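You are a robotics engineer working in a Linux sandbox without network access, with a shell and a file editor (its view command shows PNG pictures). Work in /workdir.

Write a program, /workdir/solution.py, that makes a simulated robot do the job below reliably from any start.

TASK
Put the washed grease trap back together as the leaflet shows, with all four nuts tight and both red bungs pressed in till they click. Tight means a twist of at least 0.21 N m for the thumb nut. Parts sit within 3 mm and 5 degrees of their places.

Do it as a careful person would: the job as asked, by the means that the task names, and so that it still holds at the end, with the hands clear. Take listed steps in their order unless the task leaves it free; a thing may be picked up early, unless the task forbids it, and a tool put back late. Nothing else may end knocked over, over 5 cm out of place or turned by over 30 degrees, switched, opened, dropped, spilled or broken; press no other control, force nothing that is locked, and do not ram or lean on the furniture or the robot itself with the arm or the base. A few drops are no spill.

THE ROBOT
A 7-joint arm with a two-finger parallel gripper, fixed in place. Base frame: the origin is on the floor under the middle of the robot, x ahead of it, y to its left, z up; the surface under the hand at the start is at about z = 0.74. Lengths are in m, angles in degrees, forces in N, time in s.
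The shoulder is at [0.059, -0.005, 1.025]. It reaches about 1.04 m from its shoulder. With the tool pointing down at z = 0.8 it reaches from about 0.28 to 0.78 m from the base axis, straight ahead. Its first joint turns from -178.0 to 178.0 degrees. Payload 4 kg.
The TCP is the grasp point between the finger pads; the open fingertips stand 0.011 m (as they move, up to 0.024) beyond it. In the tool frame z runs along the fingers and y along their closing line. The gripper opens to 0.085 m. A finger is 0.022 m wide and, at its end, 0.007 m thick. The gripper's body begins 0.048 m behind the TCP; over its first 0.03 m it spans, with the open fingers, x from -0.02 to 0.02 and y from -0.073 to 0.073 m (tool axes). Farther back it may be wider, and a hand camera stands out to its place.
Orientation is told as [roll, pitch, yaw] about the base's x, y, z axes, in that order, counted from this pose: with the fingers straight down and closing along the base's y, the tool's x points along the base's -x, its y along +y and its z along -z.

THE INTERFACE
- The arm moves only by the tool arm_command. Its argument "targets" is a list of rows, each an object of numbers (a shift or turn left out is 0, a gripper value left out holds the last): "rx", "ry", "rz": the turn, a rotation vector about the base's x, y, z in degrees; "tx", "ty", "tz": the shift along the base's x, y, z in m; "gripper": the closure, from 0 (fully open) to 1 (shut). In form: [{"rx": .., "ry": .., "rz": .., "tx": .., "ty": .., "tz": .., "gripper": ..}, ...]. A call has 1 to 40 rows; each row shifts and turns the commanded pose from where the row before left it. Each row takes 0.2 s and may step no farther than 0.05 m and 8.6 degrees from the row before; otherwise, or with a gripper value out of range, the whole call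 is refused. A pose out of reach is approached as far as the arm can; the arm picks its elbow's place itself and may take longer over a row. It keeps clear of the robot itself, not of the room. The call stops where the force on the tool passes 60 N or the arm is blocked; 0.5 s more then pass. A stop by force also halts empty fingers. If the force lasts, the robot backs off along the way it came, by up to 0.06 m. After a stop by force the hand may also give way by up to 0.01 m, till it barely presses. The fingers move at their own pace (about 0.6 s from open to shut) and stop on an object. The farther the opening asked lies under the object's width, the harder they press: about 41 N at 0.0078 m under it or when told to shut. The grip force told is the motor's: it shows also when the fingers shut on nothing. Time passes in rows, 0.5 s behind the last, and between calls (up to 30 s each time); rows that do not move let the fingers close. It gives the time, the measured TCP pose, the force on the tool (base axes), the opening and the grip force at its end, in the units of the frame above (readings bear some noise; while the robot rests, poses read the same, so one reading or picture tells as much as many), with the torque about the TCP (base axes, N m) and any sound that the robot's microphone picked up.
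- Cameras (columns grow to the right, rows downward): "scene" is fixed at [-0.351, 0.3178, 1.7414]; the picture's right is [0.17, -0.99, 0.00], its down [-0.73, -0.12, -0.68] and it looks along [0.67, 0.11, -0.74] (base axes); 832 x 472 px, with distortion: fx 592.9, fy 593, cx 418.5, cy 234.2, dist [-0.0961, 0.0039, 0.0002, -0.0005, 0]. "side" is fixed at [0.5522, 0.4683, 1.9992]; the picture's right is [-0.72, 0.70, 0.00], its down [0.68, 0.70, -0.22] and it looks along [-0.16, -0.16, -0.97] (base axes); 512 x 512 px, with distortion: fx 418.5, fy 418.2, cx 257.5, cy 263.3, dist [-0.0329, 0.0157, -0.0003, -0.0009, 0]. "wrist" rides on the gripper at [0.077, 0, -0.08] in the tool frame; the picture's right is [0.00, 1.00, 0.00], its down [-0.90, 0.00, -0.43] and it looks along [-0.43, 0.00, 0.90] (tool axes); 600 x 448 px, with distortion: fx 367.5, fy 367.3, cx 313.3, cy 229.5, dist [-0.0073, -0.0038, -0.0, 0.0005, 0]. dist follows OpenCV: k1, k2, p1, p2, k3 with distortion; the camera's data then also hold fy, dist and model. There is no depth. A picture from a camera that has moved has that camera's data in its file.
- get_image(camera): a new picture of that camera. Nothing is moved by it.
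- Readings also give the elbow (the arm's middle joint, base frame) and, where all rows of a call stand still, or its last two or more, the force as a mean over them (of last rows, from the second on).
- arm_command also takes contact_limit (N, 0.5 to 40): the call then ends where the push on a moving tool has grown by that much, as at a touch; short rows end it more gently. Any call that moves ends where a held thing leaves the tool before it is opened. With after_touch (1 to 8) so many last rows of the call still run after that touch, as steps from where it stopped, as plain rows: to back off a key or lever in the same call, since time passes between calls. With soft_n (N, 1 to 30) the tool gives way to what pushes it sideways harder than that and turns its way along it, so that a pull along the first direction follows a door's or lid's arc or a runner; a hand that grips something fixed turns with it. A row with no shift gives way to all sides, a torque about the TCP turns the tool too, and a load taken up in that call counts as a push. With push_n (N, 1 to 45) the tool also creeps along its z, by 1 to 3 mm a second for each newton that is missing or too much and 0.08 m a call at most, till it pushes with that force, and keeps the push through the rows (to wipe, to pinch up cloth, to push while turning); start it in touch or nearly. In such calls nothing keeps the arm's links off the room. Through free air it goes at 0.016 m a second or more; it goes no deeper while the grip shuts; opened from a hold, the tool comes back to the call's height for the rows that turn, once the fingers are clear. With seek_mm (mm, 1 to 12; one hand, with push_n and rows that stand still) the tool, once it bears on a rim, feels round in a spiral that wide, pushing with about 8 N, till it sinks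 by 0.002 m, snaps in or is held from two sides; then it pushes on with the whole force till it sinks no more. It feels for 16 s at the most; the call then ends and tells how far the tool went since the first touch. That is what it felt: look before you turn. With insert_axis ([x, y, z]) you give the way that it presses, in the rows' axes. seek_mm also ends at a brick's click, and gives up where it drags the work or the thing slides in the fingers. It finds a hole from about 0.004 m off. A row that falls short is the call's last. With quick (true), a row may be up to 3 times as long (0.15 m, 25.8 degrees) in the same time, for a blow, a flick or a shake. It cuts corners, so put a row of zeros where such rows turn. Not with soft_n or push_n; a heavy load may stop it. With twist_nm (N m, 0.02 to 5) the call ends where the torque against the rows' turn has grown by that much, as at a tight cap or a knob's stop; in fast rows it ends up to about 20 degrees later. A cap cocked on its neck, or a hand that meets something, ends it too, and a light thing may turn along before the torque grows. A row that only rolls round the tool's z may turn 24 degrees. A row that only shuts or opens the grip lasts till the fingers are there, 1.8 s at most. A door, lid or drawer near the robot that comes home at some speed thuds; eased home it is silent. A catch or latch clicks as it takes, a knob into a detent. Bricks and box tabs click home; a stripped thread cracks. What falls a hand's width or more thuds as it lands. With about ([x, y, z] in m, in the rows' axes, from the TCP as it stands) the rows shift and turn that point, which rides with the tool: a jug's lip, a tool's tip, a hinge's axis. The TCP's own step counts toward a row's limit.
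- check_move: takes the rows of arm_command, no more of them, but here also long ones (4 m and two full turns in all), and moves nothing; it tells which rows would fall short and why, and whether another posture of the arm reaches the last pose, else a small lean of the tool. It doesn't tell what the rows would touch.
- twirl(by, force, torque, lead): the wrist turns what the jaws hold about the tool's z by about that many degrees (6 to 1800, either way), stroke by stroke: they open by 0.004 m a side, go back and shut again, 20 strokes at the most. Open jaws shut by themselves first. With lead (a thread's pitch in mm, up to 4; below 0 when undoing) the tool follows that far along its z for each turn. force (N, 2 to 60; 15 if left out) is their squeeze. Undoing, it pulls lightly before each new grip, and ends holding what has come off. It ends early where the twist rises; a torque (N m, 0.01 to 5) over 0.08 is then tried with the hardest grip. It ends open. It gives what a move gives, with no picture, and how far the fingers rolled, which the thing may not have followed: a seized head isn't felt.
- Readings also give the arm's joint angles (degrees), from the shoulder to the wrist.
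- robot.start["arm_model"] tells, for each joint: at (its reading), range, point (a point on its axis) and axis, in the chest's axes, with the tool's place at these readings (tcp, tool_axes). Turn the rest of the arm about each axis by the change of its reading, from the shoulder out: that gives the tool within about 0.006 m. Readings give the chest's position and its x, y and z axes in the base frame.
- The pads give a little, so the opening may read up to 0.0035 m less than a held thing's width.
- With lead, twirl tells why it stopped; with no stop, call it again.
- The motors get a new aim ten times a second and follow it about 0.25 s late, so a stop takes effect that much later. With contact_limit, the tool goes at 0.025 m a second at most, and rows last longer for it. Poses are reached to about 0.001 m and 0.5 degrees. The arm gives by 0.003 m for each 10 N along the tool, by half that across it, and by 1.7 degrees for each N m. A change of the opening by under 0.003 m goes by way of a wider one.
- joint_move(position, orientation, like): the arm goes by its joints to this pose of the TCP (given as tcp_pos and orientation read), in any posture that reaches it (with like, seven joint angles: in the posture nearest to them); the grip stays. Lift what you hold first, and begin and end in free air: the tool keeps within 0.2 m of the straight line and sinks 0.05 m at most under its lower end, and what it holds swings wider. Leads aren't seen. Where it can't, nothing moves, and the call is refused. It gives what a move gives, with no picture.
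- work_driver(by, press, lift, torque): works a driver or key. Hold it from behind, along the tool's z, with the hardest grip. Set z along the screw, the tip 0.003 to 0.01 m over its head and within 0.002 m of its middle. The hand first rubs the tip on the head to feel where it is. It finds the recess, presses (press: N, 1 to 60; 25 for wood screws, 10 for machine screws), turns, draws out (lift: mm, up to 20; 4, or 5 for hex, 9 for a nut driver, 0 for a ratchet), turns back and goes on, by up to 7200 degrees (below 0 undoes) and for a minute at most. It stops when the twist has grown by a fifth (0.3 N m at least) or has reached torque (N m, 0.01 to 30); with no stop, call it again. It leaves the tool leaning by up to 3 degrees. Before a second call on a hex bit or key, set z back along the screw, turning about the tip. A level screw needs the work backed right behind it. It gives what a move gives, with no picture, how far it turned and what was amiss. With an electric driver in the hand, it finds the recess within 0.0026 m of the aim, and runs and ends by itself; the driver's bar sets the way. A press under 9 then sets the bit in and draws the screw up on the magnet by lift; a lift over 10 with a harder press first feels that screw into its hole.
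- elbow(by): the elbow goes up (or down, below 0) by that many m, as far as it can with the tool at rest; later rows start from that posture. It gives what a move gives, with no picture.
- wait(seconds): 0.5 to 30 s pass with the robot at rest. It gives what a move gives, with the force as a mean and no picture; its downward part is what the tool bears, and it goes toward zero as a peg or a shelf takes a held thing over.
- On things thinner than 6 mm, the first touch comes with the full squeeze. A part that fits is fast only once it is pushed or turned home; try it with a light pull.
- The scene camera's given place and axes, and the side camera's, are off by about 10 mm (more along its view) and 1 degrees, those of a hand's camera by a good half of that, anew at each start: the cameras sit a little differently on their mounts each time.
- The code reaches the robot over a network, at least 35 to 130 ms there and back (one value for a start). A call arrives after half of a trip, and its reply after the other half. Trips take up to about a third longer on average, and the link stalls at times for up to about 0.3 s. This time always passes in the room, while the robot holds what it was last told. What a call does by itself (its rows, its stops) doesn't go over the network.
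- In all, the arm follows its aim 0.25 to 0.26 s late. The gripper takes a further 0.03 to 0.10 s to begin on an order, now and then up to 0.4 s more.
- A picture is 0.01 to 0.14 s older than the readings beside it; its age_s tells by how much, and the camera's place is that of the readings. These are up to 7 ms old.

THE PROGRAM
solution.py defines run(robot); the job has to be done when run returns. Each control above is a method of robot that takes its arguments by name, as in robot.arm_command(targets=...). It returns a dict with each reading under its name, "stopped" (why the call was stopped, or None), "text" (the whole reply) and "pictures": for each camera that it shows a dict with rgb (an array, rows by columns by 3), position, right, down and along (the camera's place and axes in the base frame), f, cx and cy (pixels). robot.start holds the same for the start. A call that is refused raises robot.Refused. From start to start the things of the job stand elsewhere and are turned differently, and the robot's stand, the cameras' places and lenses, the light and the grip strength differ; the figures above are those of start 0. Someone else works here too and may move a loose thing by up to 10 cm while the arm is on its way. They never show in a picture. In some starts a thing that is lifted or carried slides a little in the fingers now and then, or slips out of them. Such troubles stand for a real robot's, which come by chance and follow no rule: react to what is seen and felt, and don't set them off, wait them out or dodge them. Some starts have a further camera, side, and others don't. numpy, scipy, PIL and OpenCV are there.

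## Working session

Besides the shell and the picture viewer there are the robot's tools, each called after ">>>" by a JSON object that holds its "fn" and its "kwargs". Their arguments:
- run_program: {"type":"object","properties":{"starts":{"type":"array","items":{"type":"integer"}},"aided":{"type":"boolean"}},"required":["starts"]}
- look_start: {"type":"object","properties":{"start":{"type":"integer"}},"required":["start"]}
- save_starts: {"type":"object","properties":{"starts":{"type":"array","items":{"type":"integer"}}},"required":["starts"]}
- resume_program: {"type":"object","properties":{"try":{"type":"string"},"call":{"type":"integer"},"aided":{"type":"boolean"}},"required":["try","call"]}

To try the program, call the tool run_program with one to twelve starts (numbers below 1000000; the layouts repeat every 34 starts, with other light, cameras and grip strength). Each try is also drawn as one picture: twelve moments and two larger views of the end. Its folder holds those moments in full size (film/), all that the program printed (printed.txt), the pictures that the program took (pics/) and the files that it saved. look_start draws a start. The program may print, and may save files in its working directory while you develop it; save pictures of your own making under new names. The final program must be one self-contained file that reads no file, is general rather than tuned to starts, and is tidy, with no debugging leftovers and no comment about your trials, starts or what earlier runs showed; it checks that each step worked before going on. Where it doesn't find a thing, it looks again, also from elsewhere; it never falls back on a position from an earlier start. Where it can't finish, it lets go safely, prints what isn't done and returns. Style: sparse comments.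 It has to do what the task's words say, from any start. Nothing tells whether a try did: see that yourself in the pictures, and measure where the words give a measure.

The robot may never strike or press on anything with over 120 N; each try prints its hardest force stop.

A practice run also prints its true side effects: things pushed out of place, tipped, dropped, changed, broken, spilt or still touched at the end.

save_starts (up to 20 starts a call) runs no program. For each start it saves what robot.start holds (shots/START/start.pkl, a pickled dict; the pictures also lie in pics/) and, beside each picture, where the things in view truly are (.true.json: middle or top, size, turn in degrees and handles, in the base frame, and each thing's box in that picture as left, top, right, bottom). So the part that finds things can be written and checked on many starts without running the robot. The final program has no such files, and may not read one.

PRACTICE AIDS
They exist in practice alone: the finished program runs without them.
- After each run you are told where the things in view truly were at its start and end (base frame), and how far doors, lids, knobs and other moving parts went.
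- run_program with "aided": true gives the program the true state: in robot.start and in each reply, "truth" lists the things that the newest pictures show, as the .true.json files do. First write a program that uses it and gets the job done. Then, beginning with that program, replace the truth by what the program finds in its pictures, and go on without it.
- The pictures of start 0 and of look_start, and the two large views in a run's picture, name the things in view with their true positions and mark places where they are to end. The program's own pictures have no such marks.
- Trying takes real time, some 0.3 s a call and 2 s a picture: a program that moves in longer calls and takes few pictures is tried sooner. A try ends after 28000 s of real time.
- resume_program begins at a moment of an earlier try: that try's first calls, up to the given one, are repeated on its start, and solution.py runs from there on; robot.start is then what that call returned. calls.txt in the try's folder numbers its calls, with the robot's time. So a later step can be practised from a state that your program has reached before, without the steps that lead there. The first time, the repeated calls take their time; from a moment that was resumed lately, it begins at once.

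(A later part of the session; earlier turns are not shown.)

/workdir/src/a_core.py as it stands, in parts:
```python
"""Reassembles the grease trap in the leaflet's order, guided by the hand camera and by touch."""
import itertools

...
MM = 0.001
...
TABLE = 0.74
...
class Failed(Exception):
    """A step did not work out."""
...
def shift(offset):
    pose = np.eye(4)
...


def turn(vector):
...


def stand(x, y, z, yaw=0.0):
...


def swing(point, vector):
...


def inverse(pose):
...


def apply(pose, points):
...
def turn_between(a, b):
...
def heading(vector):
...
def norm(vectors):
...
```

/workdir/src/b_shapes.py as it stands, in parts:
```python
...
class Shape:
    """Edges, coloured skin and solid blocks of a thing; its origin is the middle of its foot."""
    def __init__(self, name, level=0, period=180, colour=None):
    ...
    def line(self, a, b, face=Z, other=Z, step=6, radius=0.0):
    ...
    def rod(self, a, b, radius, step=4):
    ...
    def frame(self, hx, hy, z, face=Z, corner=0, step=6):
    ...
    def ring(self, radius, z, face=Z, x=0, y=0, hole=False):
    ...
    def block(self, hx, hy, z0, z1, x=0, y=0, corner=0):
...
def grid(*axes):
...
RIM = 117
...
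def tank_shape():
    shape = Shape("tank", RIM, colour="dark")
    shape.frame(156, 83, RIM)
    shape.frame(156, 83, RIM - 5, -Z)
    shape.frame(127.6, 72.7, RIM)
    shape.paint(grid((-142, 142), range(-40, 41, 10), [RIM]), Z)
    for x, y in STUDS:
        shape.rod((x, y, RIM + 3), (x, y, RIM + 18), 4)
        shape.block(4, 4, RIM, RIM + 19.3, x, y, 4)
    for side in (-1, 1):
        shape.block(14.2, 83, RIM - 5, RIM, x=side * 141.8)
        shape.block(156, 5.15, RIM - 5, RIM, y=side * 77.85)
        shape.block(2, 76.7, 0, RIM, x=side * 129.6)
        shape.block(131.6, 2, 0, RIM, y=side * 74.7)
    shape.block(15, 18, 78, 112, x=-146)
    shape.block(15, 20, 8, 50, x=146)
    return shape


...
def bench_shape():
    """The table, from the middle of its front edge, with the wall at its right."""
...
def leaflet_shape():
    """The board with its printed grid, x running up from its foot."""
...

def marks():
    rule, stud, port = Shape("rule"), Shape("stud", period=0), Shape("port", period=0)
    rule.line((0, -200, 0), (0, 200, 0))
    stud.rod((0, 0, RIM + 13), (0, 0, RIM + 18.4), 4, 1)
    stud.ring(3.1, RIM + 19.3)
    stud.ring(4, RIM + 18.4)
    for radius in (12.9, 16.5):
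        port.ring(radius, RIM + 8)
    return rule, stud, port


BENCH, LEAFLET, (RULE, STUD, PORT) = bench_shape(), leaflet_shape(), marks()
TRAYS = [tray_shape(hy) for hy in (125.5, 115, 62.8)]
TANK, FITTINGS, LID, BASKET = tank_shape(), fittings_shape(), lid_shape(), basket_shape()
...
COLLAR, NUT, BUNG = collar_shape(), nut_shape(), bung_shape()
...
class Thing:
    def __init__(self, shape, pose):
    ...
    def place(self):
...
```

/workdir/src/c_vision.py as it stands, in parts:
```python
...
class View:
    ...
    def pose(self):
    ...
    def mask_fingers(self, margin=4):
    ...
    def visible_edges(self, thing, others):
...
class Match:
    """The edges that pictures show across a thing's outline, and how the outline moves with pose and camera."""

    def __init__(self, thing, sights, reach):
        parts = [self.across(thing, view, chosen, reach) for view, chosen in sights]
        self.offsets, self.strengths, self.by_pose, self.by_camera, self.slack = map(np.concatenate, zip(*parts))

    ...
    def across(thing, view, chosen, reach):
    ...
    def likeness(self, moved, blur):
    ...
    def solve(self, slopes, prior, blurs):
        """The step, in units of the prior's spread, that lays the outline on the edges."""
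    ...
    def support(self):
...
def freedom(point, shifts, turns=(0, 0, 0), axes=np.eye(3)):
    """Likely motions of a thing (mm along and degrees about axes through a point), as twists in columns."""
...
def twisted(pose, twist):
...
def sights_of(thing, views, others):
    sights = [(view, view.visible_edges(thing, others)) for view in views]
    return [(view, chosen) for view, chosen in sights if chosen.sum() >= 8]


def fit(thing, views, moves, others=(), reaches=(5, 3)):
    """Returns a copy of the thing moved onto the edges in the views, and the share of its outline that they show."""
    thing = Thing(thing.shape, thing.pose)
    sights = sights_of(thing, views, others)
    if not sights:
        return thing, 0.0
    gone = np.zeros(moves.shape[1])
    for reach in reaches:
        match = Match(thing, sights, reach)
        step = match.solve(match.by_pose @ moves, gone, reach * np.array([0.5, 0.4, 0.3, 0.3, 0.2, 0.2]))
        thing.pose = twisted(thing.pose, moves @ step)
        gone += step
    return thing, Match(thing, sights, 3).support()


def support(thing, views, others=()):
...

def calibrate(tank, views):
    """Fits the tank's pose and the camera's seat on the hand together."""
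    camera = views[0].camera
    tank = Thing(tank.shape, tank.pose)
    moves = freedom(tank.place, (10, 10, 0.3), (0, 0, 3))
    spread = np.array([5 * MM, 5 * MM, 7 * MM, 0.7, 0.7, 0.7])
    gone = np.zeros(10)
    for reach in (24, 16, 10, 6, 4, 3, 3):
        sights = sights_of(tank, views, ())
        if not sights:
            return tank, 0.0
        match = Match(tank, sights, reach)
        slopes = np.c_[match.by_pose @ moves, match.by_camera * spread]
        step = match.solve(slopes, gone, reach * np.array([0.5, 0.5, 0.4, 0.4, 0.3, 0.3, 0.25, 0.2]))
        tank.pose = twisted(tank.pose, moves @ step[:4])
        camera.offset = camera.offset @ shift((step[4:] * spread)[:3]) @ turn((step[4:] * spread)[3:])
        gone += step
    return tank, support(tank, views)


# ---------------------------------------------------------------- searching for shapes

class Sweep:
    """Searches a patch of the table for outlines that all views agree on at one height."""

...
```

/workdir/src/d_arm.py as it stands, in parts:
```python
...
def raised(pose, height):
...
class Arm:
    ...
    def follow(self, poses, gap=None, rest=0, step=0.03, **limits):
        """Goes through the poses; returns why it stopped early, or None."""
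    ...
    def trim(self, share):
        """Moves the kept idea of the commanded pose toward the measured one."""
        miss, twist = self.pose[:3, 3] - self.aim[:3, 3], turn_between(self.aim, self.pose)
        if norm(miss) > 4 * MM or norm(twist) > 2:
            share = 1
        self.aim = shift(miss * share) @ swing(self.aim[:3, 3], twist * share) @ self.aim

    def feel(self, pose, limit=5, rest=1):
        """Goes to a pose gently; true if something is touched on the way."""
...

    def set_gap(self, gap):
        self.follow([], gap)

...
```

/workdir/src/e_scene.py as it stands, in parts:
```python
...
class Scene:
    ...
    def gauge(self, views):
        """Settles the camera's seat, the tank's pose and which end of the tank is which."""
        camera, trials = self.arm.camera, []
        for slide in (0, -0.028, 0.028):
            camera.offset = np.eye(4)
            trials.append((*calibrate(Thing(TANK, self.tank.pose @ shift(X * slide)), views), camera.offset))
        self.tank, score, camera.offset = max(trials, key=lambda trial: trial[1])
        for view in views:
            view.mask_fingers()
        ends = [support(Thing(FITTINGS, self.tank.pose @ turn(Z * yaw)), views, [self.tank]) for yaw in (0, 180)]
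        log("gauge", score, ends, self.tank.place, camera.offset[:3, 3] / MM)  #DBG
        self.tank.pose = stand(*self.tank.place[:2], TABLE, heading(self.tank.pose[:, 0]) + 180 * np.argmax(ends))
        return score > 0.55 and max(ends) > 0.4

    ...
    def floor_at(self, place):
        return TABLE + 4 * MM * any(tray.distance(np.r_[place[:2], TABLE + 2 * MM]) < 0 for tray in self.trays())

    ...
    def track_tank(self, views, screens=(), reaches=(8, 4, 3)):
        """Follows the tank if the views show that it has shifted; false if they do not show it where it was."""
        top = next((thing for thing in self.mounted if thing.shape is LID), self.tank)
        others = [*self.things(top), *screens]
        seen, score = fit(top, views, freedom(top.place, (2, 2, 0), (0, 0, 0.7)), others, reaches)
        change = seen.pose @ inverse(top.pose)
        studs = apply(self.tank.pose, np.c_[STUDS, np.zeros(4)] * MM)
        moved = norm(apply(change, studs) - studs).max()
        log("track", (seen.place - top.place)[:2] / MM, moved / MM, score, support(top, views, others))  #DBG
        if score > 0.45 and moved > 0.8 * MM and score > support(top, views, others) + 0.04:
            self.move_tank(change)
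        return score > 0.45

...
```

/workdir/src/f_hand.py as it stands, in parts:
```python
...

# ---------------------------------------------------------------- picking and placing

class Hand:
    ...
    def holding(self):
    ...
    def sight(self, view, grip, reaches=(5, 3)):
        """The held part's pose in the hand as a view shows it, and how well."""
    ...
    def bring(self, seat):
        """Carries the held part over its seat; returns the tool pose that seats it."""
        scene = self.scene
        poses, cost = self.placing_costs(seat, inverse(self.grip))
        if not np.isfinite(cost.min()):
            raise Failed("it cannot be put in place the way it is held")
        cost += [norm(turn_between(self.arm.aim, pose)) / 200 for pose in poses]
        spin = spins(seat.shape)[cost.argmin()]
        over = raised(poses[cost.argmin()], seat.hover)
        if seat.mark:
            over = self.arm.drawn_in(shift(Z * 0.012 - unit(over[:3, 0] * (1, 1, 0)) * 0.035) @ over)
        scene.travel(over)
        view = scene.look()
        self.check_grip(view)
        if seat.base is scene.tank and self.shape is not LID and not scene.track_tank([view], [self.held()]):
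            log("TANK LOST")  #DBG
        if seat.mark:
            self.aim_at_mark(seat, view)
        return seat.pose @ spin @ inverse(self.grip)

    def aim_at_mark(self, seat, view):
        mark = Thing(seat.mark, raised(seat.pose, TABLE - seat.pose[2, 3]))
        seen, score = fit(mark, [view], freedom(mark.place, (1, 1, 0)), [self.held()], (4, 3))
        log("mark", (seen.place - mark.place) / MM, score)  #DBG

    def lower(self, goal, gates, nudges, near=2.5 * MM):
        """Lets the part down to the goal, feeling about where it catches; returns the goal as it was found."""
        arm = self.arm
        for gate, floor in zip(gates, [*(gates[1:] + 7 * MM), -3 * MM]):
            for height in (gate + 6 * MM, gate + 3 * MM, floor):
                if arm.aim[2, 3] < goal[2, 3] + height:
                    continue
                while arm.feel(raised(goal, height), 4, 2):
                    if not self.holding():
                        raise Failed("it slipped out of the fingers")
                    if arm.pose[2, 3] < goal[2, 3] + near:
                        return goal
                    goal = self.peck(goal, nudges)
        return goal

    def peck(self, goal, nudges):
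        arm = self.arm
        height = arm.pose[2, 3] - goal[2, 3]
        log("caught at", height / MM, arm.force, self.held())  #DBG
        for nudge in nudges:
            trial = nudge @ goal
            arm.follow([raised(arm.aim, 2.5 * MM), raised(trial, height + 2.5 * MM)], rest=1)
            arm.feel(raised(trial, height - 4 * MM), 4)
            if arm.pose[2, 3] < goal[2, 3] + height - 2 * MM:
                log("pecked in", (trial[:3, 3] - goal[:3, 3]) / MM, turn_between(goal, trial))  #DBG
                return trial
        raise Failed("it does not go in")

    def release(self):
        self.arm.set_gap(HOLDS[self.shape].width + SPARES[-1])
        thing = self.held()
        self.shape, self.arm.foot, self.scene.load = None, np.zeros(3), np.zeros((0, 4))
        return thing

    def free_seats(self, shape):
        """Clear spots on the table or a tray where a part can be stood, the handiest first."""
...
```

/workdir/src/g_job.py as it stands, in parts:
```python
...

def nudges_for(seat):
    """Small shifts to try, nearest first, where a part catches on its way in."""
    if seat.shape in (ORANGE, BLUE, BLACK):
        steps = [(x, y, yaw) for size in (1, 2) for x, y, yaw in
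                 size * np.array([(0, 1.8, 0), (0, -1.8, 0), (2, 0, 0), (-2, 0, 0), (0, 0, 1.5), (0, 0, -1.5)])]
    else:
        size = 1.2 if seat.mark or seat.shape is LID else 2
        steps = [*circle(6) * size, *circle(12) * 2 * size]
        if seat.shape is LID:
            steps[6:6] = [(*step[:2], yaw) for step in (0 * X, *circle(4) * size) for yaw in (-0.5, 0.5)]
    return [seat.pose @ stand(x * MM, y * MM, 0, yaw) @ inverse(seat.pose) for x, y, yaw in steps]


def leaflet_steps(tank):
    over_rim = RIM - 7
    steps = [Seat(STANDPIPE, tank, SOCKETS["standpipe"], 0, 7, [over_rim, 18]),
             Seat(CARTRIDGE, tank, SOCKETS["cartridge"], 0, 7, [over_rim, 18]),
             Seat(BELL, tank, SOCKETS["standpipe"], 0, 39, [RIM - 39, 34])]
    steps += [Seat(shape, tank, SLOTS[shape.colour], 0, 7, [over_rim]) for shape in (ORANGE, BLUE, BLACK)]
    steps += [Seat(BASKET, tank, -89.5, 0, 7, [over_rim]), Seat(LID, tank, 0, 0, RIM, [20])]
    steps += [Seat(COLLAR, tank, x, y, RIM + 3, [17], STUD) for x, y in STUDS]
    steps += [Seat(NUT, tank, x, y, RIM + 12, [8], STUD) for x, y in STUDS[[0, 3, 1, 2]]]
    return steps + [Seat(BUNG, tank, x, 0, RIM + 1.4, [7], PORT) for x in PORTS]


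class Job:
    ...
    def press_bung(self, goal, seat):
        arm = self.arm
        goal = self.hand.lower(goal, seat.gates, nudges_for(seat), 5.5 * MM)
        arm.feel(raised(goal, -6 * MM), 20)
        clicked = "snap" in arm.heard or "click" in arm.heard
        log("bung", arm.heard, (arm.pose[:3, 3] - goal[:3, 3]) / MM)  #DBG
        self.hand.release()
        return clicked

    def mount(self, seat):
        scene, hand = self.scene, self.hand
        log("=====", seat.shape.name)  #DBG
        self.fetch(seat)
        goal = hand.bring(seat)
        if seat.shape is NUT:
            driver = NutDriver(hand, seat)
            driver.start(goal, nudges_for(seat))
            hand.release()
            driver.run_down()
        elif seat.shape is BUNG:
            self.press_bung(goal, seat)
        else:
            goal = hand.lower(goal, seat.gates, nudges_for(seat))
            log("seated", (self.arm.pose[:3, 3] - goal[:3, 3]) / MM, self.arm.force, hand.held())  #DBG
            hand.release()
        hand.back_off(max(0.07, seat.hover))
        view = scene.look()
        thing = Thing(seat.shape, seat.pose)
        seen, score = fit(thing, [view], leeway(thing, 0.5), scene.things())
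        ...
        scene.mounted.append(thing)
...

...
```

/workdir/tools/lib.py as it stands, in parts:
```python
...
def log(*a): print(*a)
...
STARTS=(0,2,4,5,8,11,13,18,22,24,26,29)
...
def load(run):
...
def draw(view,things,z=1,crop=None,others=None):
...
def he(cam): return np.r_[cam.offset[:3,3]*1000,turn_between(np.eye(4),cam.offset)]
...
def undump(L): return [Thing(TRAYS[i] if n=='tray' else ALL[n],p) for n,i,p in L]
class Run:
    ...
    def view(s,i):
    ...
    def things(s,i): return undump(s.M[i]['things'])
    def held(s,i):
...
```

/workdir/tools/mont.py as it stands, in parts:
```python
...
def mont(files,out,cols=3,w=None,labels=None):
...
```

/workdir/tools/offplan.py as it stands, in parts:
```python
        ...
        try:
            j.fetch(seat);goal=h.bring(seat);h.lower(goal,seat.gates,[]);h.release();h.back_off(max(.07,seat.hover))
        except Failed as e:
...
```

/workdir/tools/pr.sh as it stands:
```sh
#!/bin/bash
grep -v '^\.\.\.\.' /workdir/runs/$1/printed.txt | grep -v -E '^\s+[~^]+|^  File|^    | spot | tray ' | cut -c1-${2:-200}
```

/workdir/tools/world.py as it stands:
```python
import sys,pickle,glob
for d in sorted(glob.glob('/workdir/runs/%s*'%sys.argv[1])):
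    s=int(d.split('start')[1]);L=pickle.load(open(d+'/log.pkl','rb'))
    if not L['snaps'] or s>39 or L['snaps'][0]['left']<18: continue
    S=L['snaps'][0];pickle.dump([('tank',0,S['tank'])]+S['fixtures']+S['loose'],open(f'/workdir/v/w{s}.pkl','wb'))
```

```bash
cd /workdir && python3 - <<'E'
p='/workdir/src/b_shapes.py';s=open(p).read()
s=s.replace('''def marks():''','''def fingertips_shape():
    """The open fingertips' edges in the tool's frame."""
    shape = Shape("fingertips")
    for side, (a, b) in itertools.product(grid([1], (-1, 1), [1]), (
            ((9.4, 44, 8.68), (9.4, 48, 8.68)), ((-6, 43.25, 11), (7, 43.25, 11)), ((11, 44.2, -6), (11, 44.2, 6)),
            ((11, 49.2, 3), (11, 49.2, 7)), ((-11, 42.77, -7), (-11, 42.77, 5)))):
        shape.line(a * side, b * side, 0 * Z, 0 * Z, norm(np.subtract(a, b)) / 25)
    return shape


def marks():''')
s=s.replace("BENCH, LEAFLET, (RULE, STUD, PORT) = bench_shape(), leaflet_shape(), marks()","BENCH, LEAFLET, FINGERTIPS = bench_shape(), leaflet_shape(), fingertips_shape()\nRULE, STUD, PORT = marks()")
open(p,'w').write(s)
p='/workdir/src/c_vision.py';s=open(p).read()
s=s.replace('''    def __init__(self, thing, sights, reach):
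        parts = [self.across(thing, view, chosen, reach) for view, chosen in sights]''','''    def __init__(self, sights, reach):
        parts = [self.across(*sight, reach) for sight in sights]''')
s=s.replace('''    sights = [(view, view.visible_edges(thing, others)) for view in views]
    return [(view, chosen) for view, chosen in sights if chosen.sum() >= 8]''','''    sights = [(thing, view, view.visible_edges(thing, others)) for view in views]
    return [sight for sight in sights if sight[2].sum() >= 8]''')
s=s.replace("Match(thing, sights,","Match(sights,")
a=s.index("def calibrate(");b=s.index("# ---------------------------------------------------------------- searching")
s=s[:a]+'''def calibrate(tank, views):
    """Fits the tank's pose and the camera's seat on the hand to the tank's and the open fingertips' edges."""
    camera, blend = views[0].camera, copy.copy(views[0])
    blend.rgb, blend.free = np.mean([view.rgb for view in views], axis=0), np.ones_like(blend.free)
    tips = (Thing(FINGERTIPS, blend.tool), blend, np.full(len(FINGERTIPS.edges), True))
    tank = Thing(tank.shape, tank.pose)
    moves = freedom(tank.place, (10, 10, 0.3), (0, 0, 3))
    spread = np.array([5 * MM, 5 * MM, 7 * MM, 0.7, 0.7, 0.7])
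    gone = np.zeros(10)
    for reach in (24, 16, 10, 6, 6, 4, 3, 3):
        sights = sights_of(tank, views, ())
        if not sights:
            return tank, 0.0
        match = Match(sights + [tips] * (reach < 10), reach)
        match.by_pose[sum(sight[2].sum() for sight in sights):] = 0
        slopes = np.c_[match.by_pose @ moves, match.by_camera * spread]
        step = match.solve(slopes, gone, reach * np.array([0.5, 0.5, 0.4, 0.4, 0.3, 0.3, 0.25, 0.2]))
        tank.pose = twisted(tank.pose, moves @ step[:4])
        camera.offset = camera.offset @ shift((step[4:] * spread)[:3]) @ turn((step[4:] * spread)[3:])
        gone += step
    return tank, support(tank, views)


'''+s[b:]
open(p,'w').write(s)
p='/workdir/src/a_core.py';s=open(p).read()
s=s.replace("import itertools","import copy\nimport itertools")
open(p,'w').write(s)
E
cat > /tmp/t8.py <<'E'
import sys;sys.path.insert(0,'/workdir/tools')
from lib import *
np.set_printoptions(precision=2)
def groups(shape,thing,views,keyf,others=()):
    E=shape.edges;keys=[keyf(e) for e in E];res={}
    for k in sorted(set(keys)):
        m=np.array([q==k for q in keys]);S=[(thing,v,c&m) for _,v,c in sights_of(thing,views,others) if (c&m).sum()>0]
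        if not S: continue
        M=Match(S,4);P=np.vstack([E[c,:3] for _,_,c in S]);out=(np.sign(P)*np.eye(3)[k[0]])@thing.pose[:3,:3].T
        sl=np.c_[(M.by_pose[:,:3]*out).sum(1),M.by_pose[:,2]]*2*MM;st=M.solve(sl,np.zeros(2),[2,2,1.5,1.5,1,1,1,1,1])
        res[k]=np.r_[st*2,M.likeness(sl@st,1).max(1).mean()]
    return res
def key(e):
    if e[12]: return (0,999,0)
    ax=int(abs(e[3])>.5);return (ax,round(abs(e[ax])*1000),round(e[2]*1000))
R=[]
for s in STARTS:
    views,cam,_=load(f'011_start{s}');T=undump(pickle.load(open(f'v/w{s}.pkl','rb')))
    for v in views: v.mask_fingers(25)
    t,sc=calibrate(T[0],views);print(s,round(t.place[2]*1000,2),end='; ');t.pose[2,3]=.74;R.append(groups(TANK,t,views,key))
for k in R[0]: print(k,np.mean([r[k] for r in R],0),np.std([r[k] for r in R],0))
r=Run('015');V=[r.view(i) for i in range(54)];r.cam.offset=np.eye(4);tank,_=calibrate(r.things(11)[0],V[:11]);print(he(r.cam),tank.place*1000);tank.pose[2,3]=.74
for i in (16,17,22,23,28,29,34,35,40,41,46,47,52,53):
    t,s=fit(tank,[V[i]],freedom(tank.place,(2,2,0),(0,0,.7)),r.held(i),(8,4,3));print(i,(t.place-tank.place)[:2]*1000,turn_between(tank.pose,t.pose)[2:],round(s,2),end='; ')
E
python3 /tmp/t8.py
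```

```text
0 740.21; 2 739.68; 4 740.88; 5 740.2; 8 740.5; 11 740.0; 13 740.08; 18 740.65; 22 740.49; 24 740.55; 26 740.46; 29 740.17; (0, 128, 117) [-0.28  0.06  0.78] [0.1  0.46 0.04]
(0, 156, 112) [-0.59  1.47  0.76] [0.58 1.11 0.07]
(0, 156, 117) [0.21 0.26 0.8 ] [0.15 0.36 0.06]
(0, 999, 0) [-0.26 -0.    0.68] [0.13 0.   0.03]
(1, 73, 117) [-0.27 -0.09  0.76] [0.09 0.45 0.03]
(1, 83, 112) [-0.24  3.49  0.76] [0.37 1.55 0.07]
(1, 83, 117) [-0.03  0.08  0.86] [0.07 0.42 0.03]
[-3.66 -2.72 -1.35 -0.77  0.39 -0.21] [562.6    1.04 740.46]
16 [-0.88 -0.36] [-0.06] 0.64; 17 [-0.33  0.63] [0.03] 0.67; 22 [-0.46 -0.61] [0.15] 0.72; 23 [-0.71 -0.78] [0.12] 0.71; 28 [-0.29  0.08] [0.06] 0.66; 29 [-0.26 -0.3 ] [0.09] 0.66; 34 [-0.5   0.38] [0.08] 0.79; 35 [-0.35  0.26] [0.1] 0.8; 40 [-0.39  0.39] [0.1] 0.8; 41 [-0.34  0.28] [0.11] 0.79; 46 [-0.77  0.29] [0.09] 0.67; 47 [-1.02  0.24] [0.12] 0.66; 52 [-0.6  -0.44] [0.14] 0.79; 53 [-0.5   0.09] [0.08] 0.78; 
```

```bash
cd /workdir && sed -i 's/shape.frame(156, 83, RIM - 5, -Z)/shape.frame(156, 83, RIM - 3, -Z)/; s/shape.frame(127.6, 72.7, RIM)/shape.frame(127.4, 72.5, RIM)/' src/b_shapes.py && python3 /tmp/t8.py; cat > /tmp/t9.py <<'E'
import sys;sys.path.insert(0,'/workdir/tools')
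from lib import *
r=Run('015');V=[r.view(i) for i in range(24)];r.cam.offset=np.eye(4);tank,_=calibrate(r.things(11)[0],V[:11]);tank.pose[2,3]=.74
mont([draw(V[i],[tank]+r.held(i),1.3) for i in (17,22)],'v/a.png',2)
E
rm -f v/a.png; python3 /tmp/t9.py
```

```text
0 740.27; 2 739.73; 4 740.81; 5 740.29; 8 740.59; 11 740.09; 13 740.09; 18 740.61; 22 740.48; 24 740.53; 26 740.44; 29 740.23; (0, 127, 117) [-0.14  0.13  0.78] [0.08 0.43 0.04]
(0, 156, 114) [-0.32  1.26  0.77] [0.43 1.14 0.05]
(0, 156, 117) [0.13 0.35 0.81] [0.12 0.34 0.06]
(0, 999, 0) [-0.34 -0.    0.68] [0.12 0.   0.04]
(1, 72, 117) [-0.1  -0.01  0.76] [0.09 0.41 0.03]
(1, 83, 114) [-0.16  2.27  0.77] [0.25 1.12 0.06]
(1, 83, 117) [-0.06  0.17  0.87] [0.07 0.4  0.03]
[-3.66 -2.74 -1.3  -0.77  0.39 -0.21] [562.54   1.03 740.53]
16 [-0.77 -0.38] [-0.05] 0.65; 17 [-0.26  0.71] [-0.02] 0.68; 22 [-0.23 -0.53] [0.11] 0.73; 23 [-0.47 -0.57] [0.11] 0.72; 28 [-0.15  0.18] [0.06] 0.69; 29 [-0.16 -0.19] [0.07] 0.69; 34 [-0.33  0.41] [0.09] 0.81; 35 [-0.16  0.27] [0.13] 0.81; 40 [-0.27  0.35] [0.1] 0.82; 41 [-0.22  0.23] [0.12] 0.81; 46 [-0.32  0.1 ] [0.06] 0.7; 47 [-0.61 -0.14] [0.04] 0.69; 52 [-0.46 -0.45] [0.12] 0.8; 53 [-0.35  0.02] [0.05] 0.82; 
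```

View /workdir/v/a.png

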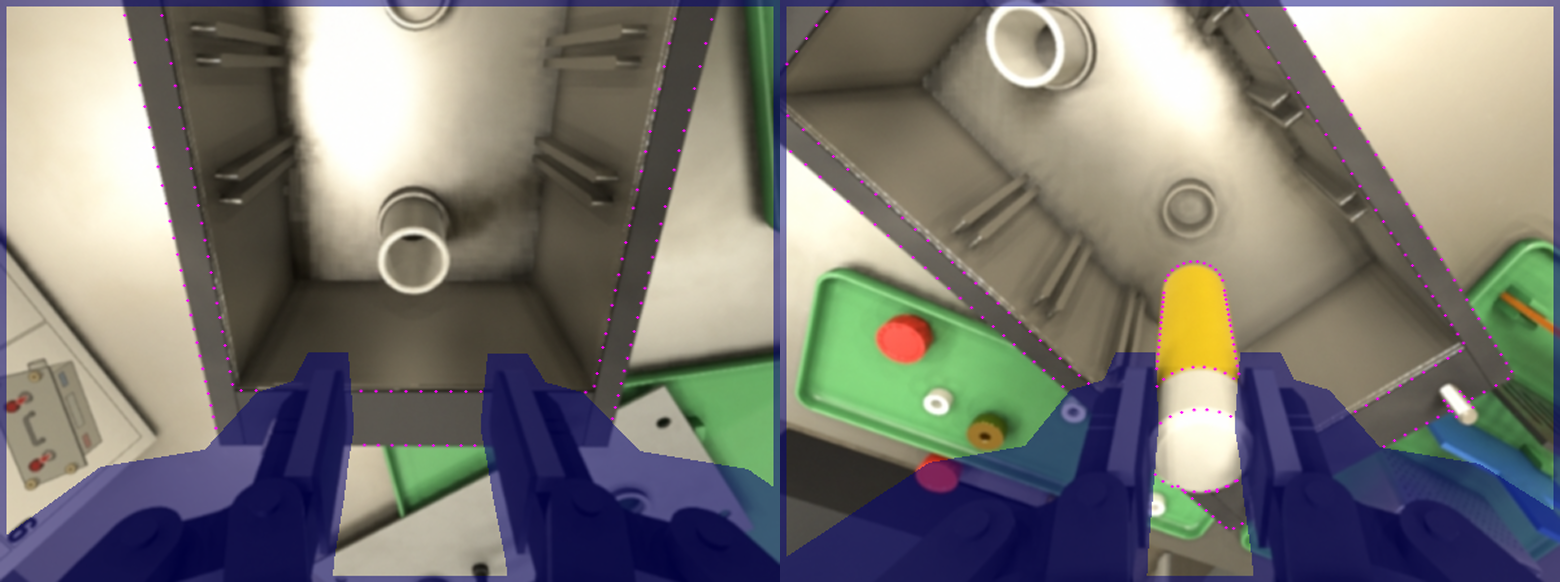

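```bash
cd /workdir && python3 - <<'E'
p='/workdir/src/e_scene.py';s=open(p).read()
s=s.replace("self.tank.pose = stand(*self.tank.place[:2], TABLE, heading(self.tank.pose[:, 0]) + 180 * np.argmax(ends))","self.tank.pose = self.tank.pose @ turn(Z * 180 * np.argmax(ends))")
s=s.replace("return TABLE + 4 * MM * any(","return self.tank.place[2] + 4 * MM * any(")
s=s.replace("moved > 0.8 * MM and","moved > 1.3 * MM and")
open(p,'w').write(s)

p='/workdir/src/b_shapes.py';s=open(p).read()
s=s.replace("stud.rod((0, 0, RIM + 13), (0, 0, RIM + 18.4), 4, 1)","stud.rod((0, 0, RIM + 4), (0, 0, RIM + 18.4), 3.9, 1)\n    stud.block(3.9, 3.9, RIM, RIM + 19, corner=3.9)").replace("stud.ring(4, RIM + 18.4)","stud.ring(3.9, RIM + 18.4)")
open(p,'w').write(s)

p='/workdir/src/d_arm.py';s=open(p).read()
s=s.replace('''    def set_gap(self''','''    def settle(self, pose):
        """Goes to a pose gently and works off the joints' play; true if something is touched."""
        for _ in range(5):
            if self.feel(pose, 4, 2):
                return True
            miss = apply(self.pose, self.foot) - apply(pose, self.foot)
            if norm(miss[:2]) < 0.45 * MM or norm(self.force[:2]) > 1.5:
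                break
            self.trim(0.5)
        return False

    def set_gap(self''')
s=s.replace('''        miss, twist = self.pose[:3, 3] - self.aim[:3, 3], turn_between(self.aim, self.pose)
        if norm(miss) > 4 * MM or norm(twist) > 2:
            share = 1
        self.aim = shift(miss * share) @ swing(self.aim[:3, 3], twist * share) @ self.aim''','''        foot = apply(self.aim, self.foot)
        miss, twist = apply(self.pose, self.foot) - foot, turn_between(self.aim, self.pose)
        if norm(miss) > 4 * MM or norm(twist) > 2:
            self.aim = self.pose
        else:
            self.aim = shift(miss * share) @ swing(foot, twist * share / 2) @ self.aim''')
open(p,'w').write(s)

p='/workdir/src/f_hand.py';s=open(p).read()
s=s.replace('''        if seat.mark:
            self.aim_at_mark(seat, view)
        return seat.pose @ spin @ inverse(self.grip)''','''        if seat.mark:
            self.aim_at_mark(seat, view)
        return seat.pose @ spin @ inverse(self.grip)''')
a=s.index("    def aim_at_mark");b=s.index("    def release")
s=s[:a]+'''    def aim_at_mark(self, seat, view):
        mark = Thing(seat.mark, seat.pose @ shift(-Z * (seat.mark.height if seat.mark is COLLAR else seat.local[2, 3])))
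        seen, score = fit(mark, [view], freedom(mark.place, (0.7, 0.7, 0)), [self.held()], (5, 3))
        log("mark", (seen.place - mark.place) / MM, score)  #DBG
        if score > 0.4:
            seat.local = inverse(seat.base.pose) @ shift(seen.place - mark.place) @ seat.pose

    def lower(self, goal, seat, near=2.5 * MM):
        """Lets the part down to the goal, feeling about where it catches; returns the goal as it was found."""
        arm = self.arm
        for gate, floor in zip(seat.gates, [*(seat.gates[1:] + 7 * MM), -3 * MM]):
            if arm.pose[2, 3] > goal[2, 3] + gate + 3 * MM:
                arm.settle(raised(goal, gate + 3 * MM))
            for limit in (4, 6, 8, 9):
                if not arm.feel(raised(goal, floor), limit):
                    break
                height = arm.pose[2, 3] - goal[2, 3]
                if not self.holding():
                    raise Failed("it slipped out of the fingers")
                if height < near:
                    return goal
                log("caught at", height / MM, arm.force, self.held())  #DBG
                if height > gate - 8 * MM:
                    goal = self.seek(goal) if seat.mark else self.peck(goal, nudges_for(seat))
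        return goal

    def seek(self, goal):
        arm = self.arm
        arm.follow([], rest=3, push_n=8, seek_mm=4, insert_axis=[0, 0, -1])
        log("seek", (arm.pose[:3, 3] - goal[:3, 3]) / MM, arm.force, self.held())  #DBG
        arm.aim = arm.pose
        return shift((arm.pose[:3, 3] - goal[:3, 3]) * (1, 1, 0)) @ goal

    def peck(self, goal, nudges):
        arm = self.arm
        height = arm.pose[2, 3] - goal[2, 3]
        for nudge in nudges:
            trial = nudge @ goal
            arm.follow([raised(arm.aim, 3 * MM), raised(trial, height + 3 * MM)], rest=2)
            arm.settle(raised(trial, height + 2 * MM))
            arm.feel(raised(trial, height - 4 * MM), 5)
            if arm.pose[2, 3] < goal[2, 3] + height - 2.5 * MM:
                log("pecked in", (trial[:3, 3] - goal[:3, 3]) / MM, turn_between(goal, trial))  #DBG
                return trial
        raise Failed("it does not go in")

'''+s[b:]
g=open('/workdir/src/g_job.py').read()
a=g.index("def nudges_for");b=g.index("def leaflet_steps")
s=s.replace("# ---------------------------------------------------------------- picking and placing",g[a:b]+"# ---------------------------------------------------------------- picking and placing")
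g=g[:a]+g[b:]
open(p,'w').write(s)
g=g.replace("self.hand.lower(goal, seat.gates, nudges_for(seat), 5.5 * MM)","self.hand.lower(goal, seat, 5.5 * MM)").replace("hand.lower(goal, seat.gates, nudges_for(seat))","hand.lower(goal, seat)")
g=g.replace("0, 7, [over_rim]) for shape in","0, 7, [over_rim, 93]) for shape in").replace("RIM + 12, [8], STUD)","RIM + 12, [8], COLLAR)")
open('/workdir/src/g_job.py','w').write(g)
E
sed -i 's/h.lower(goal,seat.gates,\[\])/h.lower(goal,seat)/' tools/offplan.py; python3 tools/build.py debug
```

```text
(no output)
```

>>> {"fn": "run_program", "kwargs": {"starts": [1,22,13], "aided": true}}

```text
start 1: the program ran to its end; ended at 1414 s after 683 calls; force stops 0; side effects: none; picture: runs/016_start1/film.png
truly, at the start (base frame, m): grease trap tank middle [0.562, 0.001, 0.808], turned 67.0 degrees; strainer basket middle [0.415, -0.298, 0.794], turned -4.0 degrees; slotted black baffle middle [0.545, -0.303, 0.795], turned -4.0 degrees; blue weir baffle middle [0.498, -0.3, 0.795], turned -4.0 degrees; orange outlet baffle middle [0.593, -0.306, 0.795], turned -4.0 degrees; enzyme cartridge middle [0.473, -0.535, 0.784], turned 94.0 degrees; white standpipe middle [0.415, -0.43, 0.777], turned 71.0 degrees; grey trap bell middle [0.322, -0.321, 0.777], turned -60.0 degrees; grease trap lid middle [0.619, 0.363, 0.777], turned -166.0 degrees; nylon collar middle [0.379, -0.064, 0.748], turned -38.0 degrees; nylon collar middle [0.307, -0.113, 0.748], turned 52.0 degrees; nylon collar middle [0.332, 0.08, 0.748], turned 165.0 degrees; nylon collar middle [0.372, -0.014, 0.748], turned -127.0 degrees; thumb nut middle [0.271, -0.042, 0.747], turned 150.0 degrees; thumb nut middle [0.325, 0.038, 0.751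], turned 13.0 degrees; thumb nut middle [0.282, 0.22, 0.747], turned -47.0 degrees
truly, at the end (base frame, m): grease trap tank middle [0.563, 0.0, 0.808], turned 66.0 degrees; strainer basket middle [0.527, -0.081, 0.797], turned 66.0 degrees; slotted black baffle middle [0.545, -0.043, 0.798], turned 66.0 degrees; blue weir baffle middle [0.565, 0.004, 0.798], turned 66.0 degrees; orange outlet baffle middle [0.583, 0.046, 0.798], turned 66.0 degrees; enzyme cartridge middle [0.554, -0.019, 0.791], turned 50.0 degrees; white standpipe middle [0.6, 0.083, 0.78], turned 7.0 degrees; grey trap bell middle [0.6, 0.082, 0.812], turned 56.0 degrees; grease trap lid middle [0.564, 0.001, 0.878], turned -114.0 degrees; nylon collar middle [0.571, 0.153, 0.864], turned 109.0 degrees; nylon collar middle [0.671, 0.108, 0.864], turned 56.0 degrees; nylon collar middle [0.455, -0.109, 0.864], turned 141.0 degrees; nylon collar middle [0.555, -0.153, 0.864], turned -140.0 degrees; thumb nut middle [0.671, 0.109, 0.876], turned 179.0 degrees; thumb nut middle [0.571, 0.153, 0.876], turned -105.0 degrees; thumb nut middle [0.556, -0.153, 0.876], turned 136.0 degrees
....................................................................................................................................................................................................................................................................................................................................................................................................................................................................................................................................................................................................................................................................................................................................................................................................................................................................................................................................................................................................................................................................................................................................................................................................................................................................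..............................................................................................................................................................................................................................................................................................................................................................................................................................................................................................................................................................................................................................................................................................................................................................................................................................................................................................................................................................................................................................................................................................................................................................................................................................................................................
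683 v118 1413s END left 0 real 1.89e+03 cpu 42.7

start 22: the program ran to its end; ended at 278 s after 162 calls; force stops 0; side effects: none; picture: runs/016_start22/film.png
truly, at the start (base frame, m): grease trap tank middle [0.479, 0.536, 0.808], turned -123.0 degrees; strainer basket middle [0.528, 0.154, 0.794], turned -74.0 degrees; slotted black baffle middle [0.65, 0.251, 0.795], turned 45.0 degrees; blue weir baffle middle [0.617, 0.218, 0.795], turned 45.0 degrees; orange outlet baffle middle [0.684, 0.285, 0.795], turned 45.0 degrees; enzyme cartridge middle [0.734, 0.045, 0.784], turned 152.0 degrees; white standpipe middle [0.621, 0.057, 0.777], turned -34.0 degrees; grey trap bell middle [0.621, -0.058, 0.773], turned 80.0 degrees; grease trap lid middle [0.124, 0.703, 0.776], turned 110.0 degrees; nylon collar middle [0.337, 0.32, 0.748], turned 61.0 degrees; nylon collar middle [0.413, 0.246, 0.748], turned 105.0 degrees; nylon collar middle [0.297, 0.284, 0.748], turned 104.0 degrees; nylon collar middle [0.448, 0.307, 0.744], turned 54.0 degrees; thumb nut middle [0.506, 0.297, 0.747], turned 152.0 degrees; thumb nut middle [0.516, 0.355, 0.747], turned 35.0 degrees; thumb nut middle [0.378, 0.293, 0.751], turned -45.0 degrees
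truly, at the end (base frame, m): grease trap tank middle [0.479, 0.536, 0.808], turned -123.0 degrees; strainer basket middle [0.528, 0.154, 0.794], turned -74.0 degrees; slotted black baffle middle [0.65, 0.251, 0.795], turned 45.0 degrees; blue weir baffle middle [0.616, 0.219, 0.795], turned 45.0 degrees; orange outlet baffle middle [0.451, 0.494, 0.798], turned 57.0 degrees; enzyme cartridge middle [0.49, 0.555, 0.791], turned -165.0 degrees; white standpipe middle [0.43, 0.461, 0.78], turned 17.0 degrees; grey trap bell middle [0.43, 0.46, 0.812], turned 141.0 degrees; grease trap lid middle [0.124, 0.703, 0.776], turned 110.0 degrees; nylon collar middle [0.337, 0.32, 0.748], turned 61.0 degrees; nylon collar middle [0.413, 0.246, 0.748], turned 105.0 degrees; nylon collar middle [0.297, 0.284, 0.748], turned 104.0 degrees; nylon collar middle [0.448, 0.307, 0.744], turned 54.0 degrees; thumb nut middle [0.506, 0.297, 0.747], turned 152.0 degrees; thumb nut middle [0.516, 0.355, 0.747], turned 35.0 degrees; thumb nut middle [0.378, 0.293, 0.751], turned -45.0 degrees
............................................................................................................................................................................................................................................................................................................................................................................................................................................................................................................................................................................................................................................................................................................................................................................................................................................................................................................................................................................................................................................................................................................................................................................................................................................................................................................................................................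............................................................................................................................................................................................................................................................................................................................................................................................................................................................................................................................................................................................................................................................................................................................................................................................................................................................................................................................................................................................................................................................................................................................................................................................
162 v38 278s END left 14 real 240 cpu 20.1

start 13: the program ran to its end; ended at 775 s after 448 calls; force stops 0; side effects: trap nut2 is still touched; picture: runs/016_start13/film.png
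truly, at the start (base frame, m): grease trap tank middle [0.507, 0.493, 0.808], turned 57.0 degrees; strainer basket middle [0.595, 0.121, 0.794], turned 45.0 degrees; slotted black baffle middle [0.685, 0.216, 0.795], turned 45.0 degrees; blue weir baffle middle [0.652, 0.182, 0.795], turned 45.0 degrees; orange outlet baffle middle [0.719, 0.25, 0.795], turned 45.0 degrees; enzyme cartridge middle [0.653, 0.362, 0.784], turned -73.0 degrees; white standpipe middle [0.57, 0.024, 0.777], turned -65.0 degrees; grey trap bell middle [0.854, 0.078, 0.773], turned -39.0 degrees; grease trap lid middle [0.31, 0.654, 0.777], turned -129.0 degrees; nylon collar middle [0.393, 0.286, 0.748], turned -85.0 degrees; nylon collar middle [0.361, 0.254, 0.748], turned 30.0 degrees; nylon collar middle [0.328, 0.305, 0.748], turned -96.0 degrees; nylon collar middle [0.397, 0.226, 0.748], turned 16.0 degrees; thumb nut middle [0.383, 0.126, 0.747], turned 150.0 degrees; thumb nut middle [0.33, 0.358, 0.751], turned 134.0 degrees; thumb nut middle [0.287, 0.393, 0.751], turned 3.0 degrees
truly, at the end (base frame, m): grease trap tank middle [0.507, 0.493, 0.808], turned 57.0 degrees; strainer basket middle [0.458, 0.417, 0.797], turned 57.0 degrees; slotted black baffle middle [0.481, 0.454, 0.798], turned 57.0 degrees; blue weir baffle middle [0.508, 0.497, 0.798], turned 57.0 degrees; orange outlet baffle middle [0.535, 0.534, 0.798], turned 57.0 degrees; enzyme cartridge middle [0.495, 0.476, 0.791], turned -71.0 degrees; white standpipe middle [0.556, 0.567, 0.78], turned -47.0 degrees; grey trap bell middle [0.556, 0.567, 0.812], turned 6.0 degrees; grease trap lid middle [0.507, 0.493, 0.878], turned -123.0 degrees; nylon collar middle [0.538, 0.642, 0.865], turned -94.0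 degrees; nylon collar middle [0.383, 0.403, 0.864], turned 33.0 degrees; nylon collar middle [0.631, 0.582, 0.865], turned -151.0 degrees; nylon collar middle [0.475, 0.343, 0.864], turned 45.0 degrees; thumb nut middle [0.475, 0.343, 0.876], turned 48.0 degrees; thumb nut middle [0.33, 0.358, 0.751], turned 134.0 degrees; thumb nut middle [0.539, 0.643, 0.883], turned -16.0 degrees
.............................................................................................................................................................................................................................................................................................................................................................................................................................................................................................................................................................................................................................................................................................................................................................................................................................................................................................................................................................................................................................................................................................................................................................................................................................................................................................................................................................................................................................................................................................................................................................................................................................................................................................................................................................................................................................................................................................................................................................................................................................................................................................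............................................................................................................................................................................................................................................................................................................................................................................................................................................................
448 v93 775s END left 5 real 956 cpu 33.9
```

```bash
cd /workdir; python3 tools/world.py 016; tools/pr.sh 016_start1 170 | grep -v -E ' track | refine | in hand| grip |chosen|=====' | awk '/stroke/{n++; if(n>14) next} {print}' | sed -n '4,200p'
```

```text
35 v15 85s SLID <err 0.2 -0.6 0.6 t0>
43 v15 100s seated [-0.605 -0.178 0.141] [0.2 0.000 0.3] <err 0.3 -0.3 0.7 t0>
46 v16 103s CHECK standpipe [-0.491 0.126 0.046] 0.000 0.761 <err 0.9 -0.3 0.5 t0>
66 v21 141s seated [0.431 0.545 0.199] [1 0.1 0.8] <err 1.2 0.7 0.7 t0>
69 v22 144s CHECK cartridge [0.137 1.26 0.42] 0.000 0.8 <err 1.0 -0.9 0.5 t0>
89 v27 178s seated [0.057 -0.034 0.2] [-0.2 -0.3 1] <err -0.1 0.7 0.7 t0>
92 v28 181s CHECK bell [0.153 -0.633 -0.719] 0.000 0.511 <err -0.1 0.7 0.5 t0>
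103 v33 201s SLID <err 0.0 0.1 0.7 t0>
115 v33 220s seated [-1.58 0.028 0.305] [-0.3 -0.4 0.7] <err 0.2 -0.1 0.8 t0>
118 v34 224s CHECK orange baffle [-1.1 -1.2 0.116] 0.442 0.712 <err 1.6 -0.1 0.5 t0>
136 v39 254s seated [-0.516 -0.28 -0.2] [0.3 0.2 0.1] <err 0.7 0.5 0.3 t0>
139 v40 258s CHECK blue baffle [0.079 -0.531 0.051] 0.103 0.759 <err 1.1 0.7 0.5 t0>
151 v45 277s SLID <err 0.1 0.5 0.8 t0>
159 v45 289s caught at 39.3 [-1 2.6 0.7] <err -0.0 0.1 0.8 t0>
160 v45 292s seated [1.11 0.176 -0.030] [0.3 0.7 3.3] <err -0.1 0.0 0.7 t0>
163 v46 295s CHECK black baffle [0.206 0.515 0.014] 0.234 0.564 <err -0.9 -0.2 0.5 t0>
180 v51 324s seated [-0.743 -0.016 0.2] [0.1 -0.5 -1.7] <err 0.7 -0.1 0.8 t0>
183 v52 327s CHECK basket [-0.664 0.486 0.537] 0.325 0.579 <err 0.4 -0.3 0.6 t0>
200 v57 356s seated [0.299 -0.251 0.028] [-1.2 0.2 -2.4] <err -0.2 -0.3 1.1 t0>
203 v58 358s CHECK lid [0.593 -0.032 -0.030] 0.196 0.745 <err -0.5 0.0 1.1 t0>
215 v63 380s mark [-0.632 -0.304 0.000] 0.636
221 v63 389s caught at 13.7 [0.5 0.3 0.000] <err -0.2 -0.4 -0.3 t0>
222 v63 407s seek [-1.23 -0.875 -1.4] [-0.5 0.4 7.5] <err -0.2 0.1 -1.4 t0>
223 v63 408s seated [0.2 0.3 -1.5] [10.3 11.8 8] <err -0.3 0.1 -0.5 t0>
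226 v64 411s CHECK collar [-0.257 -0.279 0.087] 0.000 0.736 <err 0.7 0.7 1.0 t0>
237 v69 430s mark [-0.57 -0.85 0.000] 0.606
243 v69 439s caught at 14.5 [0.6 0.3 -0.5] <err -0.4 -0.5 0.5 t0>
244 v69 457s seek [1.32 0.341 -0.701] [-0.74 0.34 7.27] <err -0.2 -0.1 -0.4 t1>
245 v69 459s seated [-0.5 -0.5 -0.701] [-0.5 -0.5 0.1] <err -0.0 -0.4 -0.6 t0>
248 v70 462s CHECK collar [0.679 -0.052 0.012] 0.000 0.726 <err -0.7 -0.2 1.0 t0>
260 v75 483s mark [-1.67 -0.669 0.000] 0.518
264 v75 490s seated [-0.972 0.005 -0.096] [-0.1 0.7 0.1] <err 0.2 -0.1 -0.1 t0>
267 v76 493s CHECK collar [-1.13 0.149 0.238] 0.000 0.714 <err 1.1 -0.1 1.0 t0>
279 v81 517s mark [-1.52 -1.08 0.000] 0.447
281 v81 521s caught at 15.9 [-1 1 0.7] <err -1.2 0.6 0.9 t0>
282 v81 527s !!  stopped in row 3: it sank and bears again, or is held from two sides; the commanded pose is now the measured one [-2.24 -1.06 6.05] 18.1
282 v81 527s seek [-1.16 0.292 -0.199] [-2.24 -1.06 6.05] <err -1.4 0.3 -0.1 t1>
283 v81 528s seated [0.2 0.2 -0.199] [0.8 0.3 0.1] <err -1.0 0.7 -0.2 t0>
286 v82 531s CHECK collar [-0.017 0.255 -0.066] 0.000 0.695 <err -0.1 0.2 1.0 t0>
297 v87 551s mark [-0.722 -0.652 0.000] 0.596
300 v87 556s nut touch [-0.695 -0.112 6.9] 240 <err -0.1 -0.8 0.9 t0>
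304 v87 566s pull [5.95 1.15 -5.59] -0.85 0.100 <err 1.1 -0.4 1.2 t0>
312 v87 588s stroke 0 240 -0.015 [-2.6 0.6 -0.4] 26.4 6.2 <err 1.1 -0.4 1.2 t0>
317 v87 605s stroke 240 240 0.055 [-1.7 1.2 -0.7] 27.1 5.37 <err 1.1 -0.4 1.4 t0>
322 v87 622s stroke 480 240 0.050 [-3.5 0.7 0.3] 27.3 4.54 <err 1.1 -0.4 1.6 t0>
327 v87 640s stroke 720 240 0.009 [-1.5 2 0.2] 27.4 3.7 <err 1.1 -0.4 1.7 t0>
332 v87 656s stroke 960 240 0.015 [-2.7 1.8 -0.8] 27.2 2.87 <err 1.1 -0.4 1.9 t0>
337 v87 674s stroke 1200 240 0.002 [-4.8 -0.5 -0.3] 27.1 2.04 <err 1.1 -0.4 2.1 t0>
342 v87 690s stroke 1440 240 0.041 [-3 -0.3 -0.8] 27.2 1.2 <err 1.1 -0.4 1.2 t0>
347 v87 704s !!  stopped in row 11: the torque grew by the amount asked; the commanded pose is now the measured one [-0.2 0.3 1.2] 27.8
347 v87 704s stroke 1680 76.5 0.050 [-0.2 0.3 1.2] 27.8 0.37 <err 1.1 -0.4 1.4 t0>
362 v87 720s tighten [0.040 0.020 0.16 0.15 0.26 0.24 0.35] 26.8
365 v88 724s CHECK nut [-0.478 0.154 -0.73] 0.000 0.767 <err 0.6 -0.7 1.0 t0>
377 v93 745s mark [-0.932 -0.844 0.000] 0.651
380 v93 750s nut touch [-0.727 -0.64 7.6] 240 <err -0.4 -0.2 -0.4 t0>
384 v93 760s pull [4.1 1.91 -6.39] -0.77 0.000 <err 0.3 -0.1 0.7 t0>
392 v93 782s stroke 0 240 0.027 [-2.8 1.8 0.000] 27.8 5.7 <err 0.2 -0.1 0.7 t0>
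397 v93 799s stroke 240 240 0.054 [-1.3 1.3 0.2] 26.7 4.86 <err 0.2 -0.1 0.9 t0>
402 v93 816s stroke 480 240 -0.034 [1.7 2.3 0.4] 27.1 4.03 <err 0.2 -0.1 1.1 t0>
407 v93 833s stroke 720 240 0.000 [1.8 2 0.2] 27.2 3.2 <err 0.2 -0.1 1.2 t0>
412 v93 850s stroke 960 240 -0.000 [2.2 1.5 1.2] 27.2 2.36 <err 0.2 -0.1 1.4 t0>
417 v93 868s stroke 1200 240 -0.075 [0.2 0.1 0.3] 27.5 1.53 <err 0.2 -0.1 1.6 t0>
438 v93 909s tighten [-0.000 0.010 -0.010 0.040 0.030 0.020 0.020 0.020] 26.7
443 v93 917s !!  stopped in row 6: the torque grew by the amount asked; the commanded pose is now the measured one [0.1 -0.1 -0.1] 27.7
459 v93 935s tighten [0.070 0.13 0.17 0.2 0.2 0.22 0.36 0.3] 27.2
462 v94 939s CHECK nut [-1.18 -0.363 -0.734] 0.000 0.789 <err 1.4 0.4 1.0 t0>
473 v99 958s SLID <far>
473 v99 958s mark [0.033 -0.673 0.000] 0.64
476 v99 963s nut touch [-0.347 -0.397 5.82] 240 <far>
480 v99 973s pull [3.77 1.24 -6.35] -0.95 0.100 <far>
534 v99 1124s tighten [-0.020 -0.010 0.020 0.020 0.020 -0.010 0.030 0.010] 26.8
539 v99 1131s !!  stopped in row 5: the torque grew by the amount asked; the commanded pose is now the measured one [1 0.4 0.3] 27.4
550 v99 1143s tighten [0.23 0.24 0.35] 27
553 v100 1146s CHECK nut [-0.775 -0.228 -0.694] 0.000 0.786 <far>
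565 v105 1165s mark [-0.376 -0.246 0.000] 0.181
568 v105 1170s nut touch [0.592 -0.556 7.5] 220 <err 0.3 0.1 0.5 t1>
572 v105 1179s pull [1.56 -2.38 -3.56] -0.46 0.000 <err 0.6 -0.5 0.5 t0>
627 v105 1328s tighten [-0.010 0.030 0.040 0.000 0.070 0.030 0.060 0.030] 26.6
632 v105 1339s !!  stopped in row 28: the torque grew by the amount asked; the commanded pose is now the measured one [0.000 -0.5 -0.6] 27.8
644 v105 1356s tighten [0.14 0.21 0.26 0.38] 26.4
647 v106 1359s CHECK nut [0.521 -2.93 -0.461] 0.000 0.793 <err -0.2 2.6 1.0 t0>
659 v111 1378s SLID <?>
659 v111 1378s mark [0.22 0.439 0.000] 0.583
663 v111 1385s bung  [-0.297 -0.807 1.98]
666 v112 1388s CHECK bung [-0.498 -0.903 0.23] 0.000 0.773 <?>
677 v117 1404s SLID <?>
677 v117 1404s mark [0.338 0.049 0.000] 0.539
680 v117 1410s bung  [-1.97 -1.13 1.73]
683 v118 1413s CHECK bung [0.808 0.551 -0.364] 0.000 0.388 <?>
683 v118 1413s END left 0 real 1.89e+03 cpu 42.7
```

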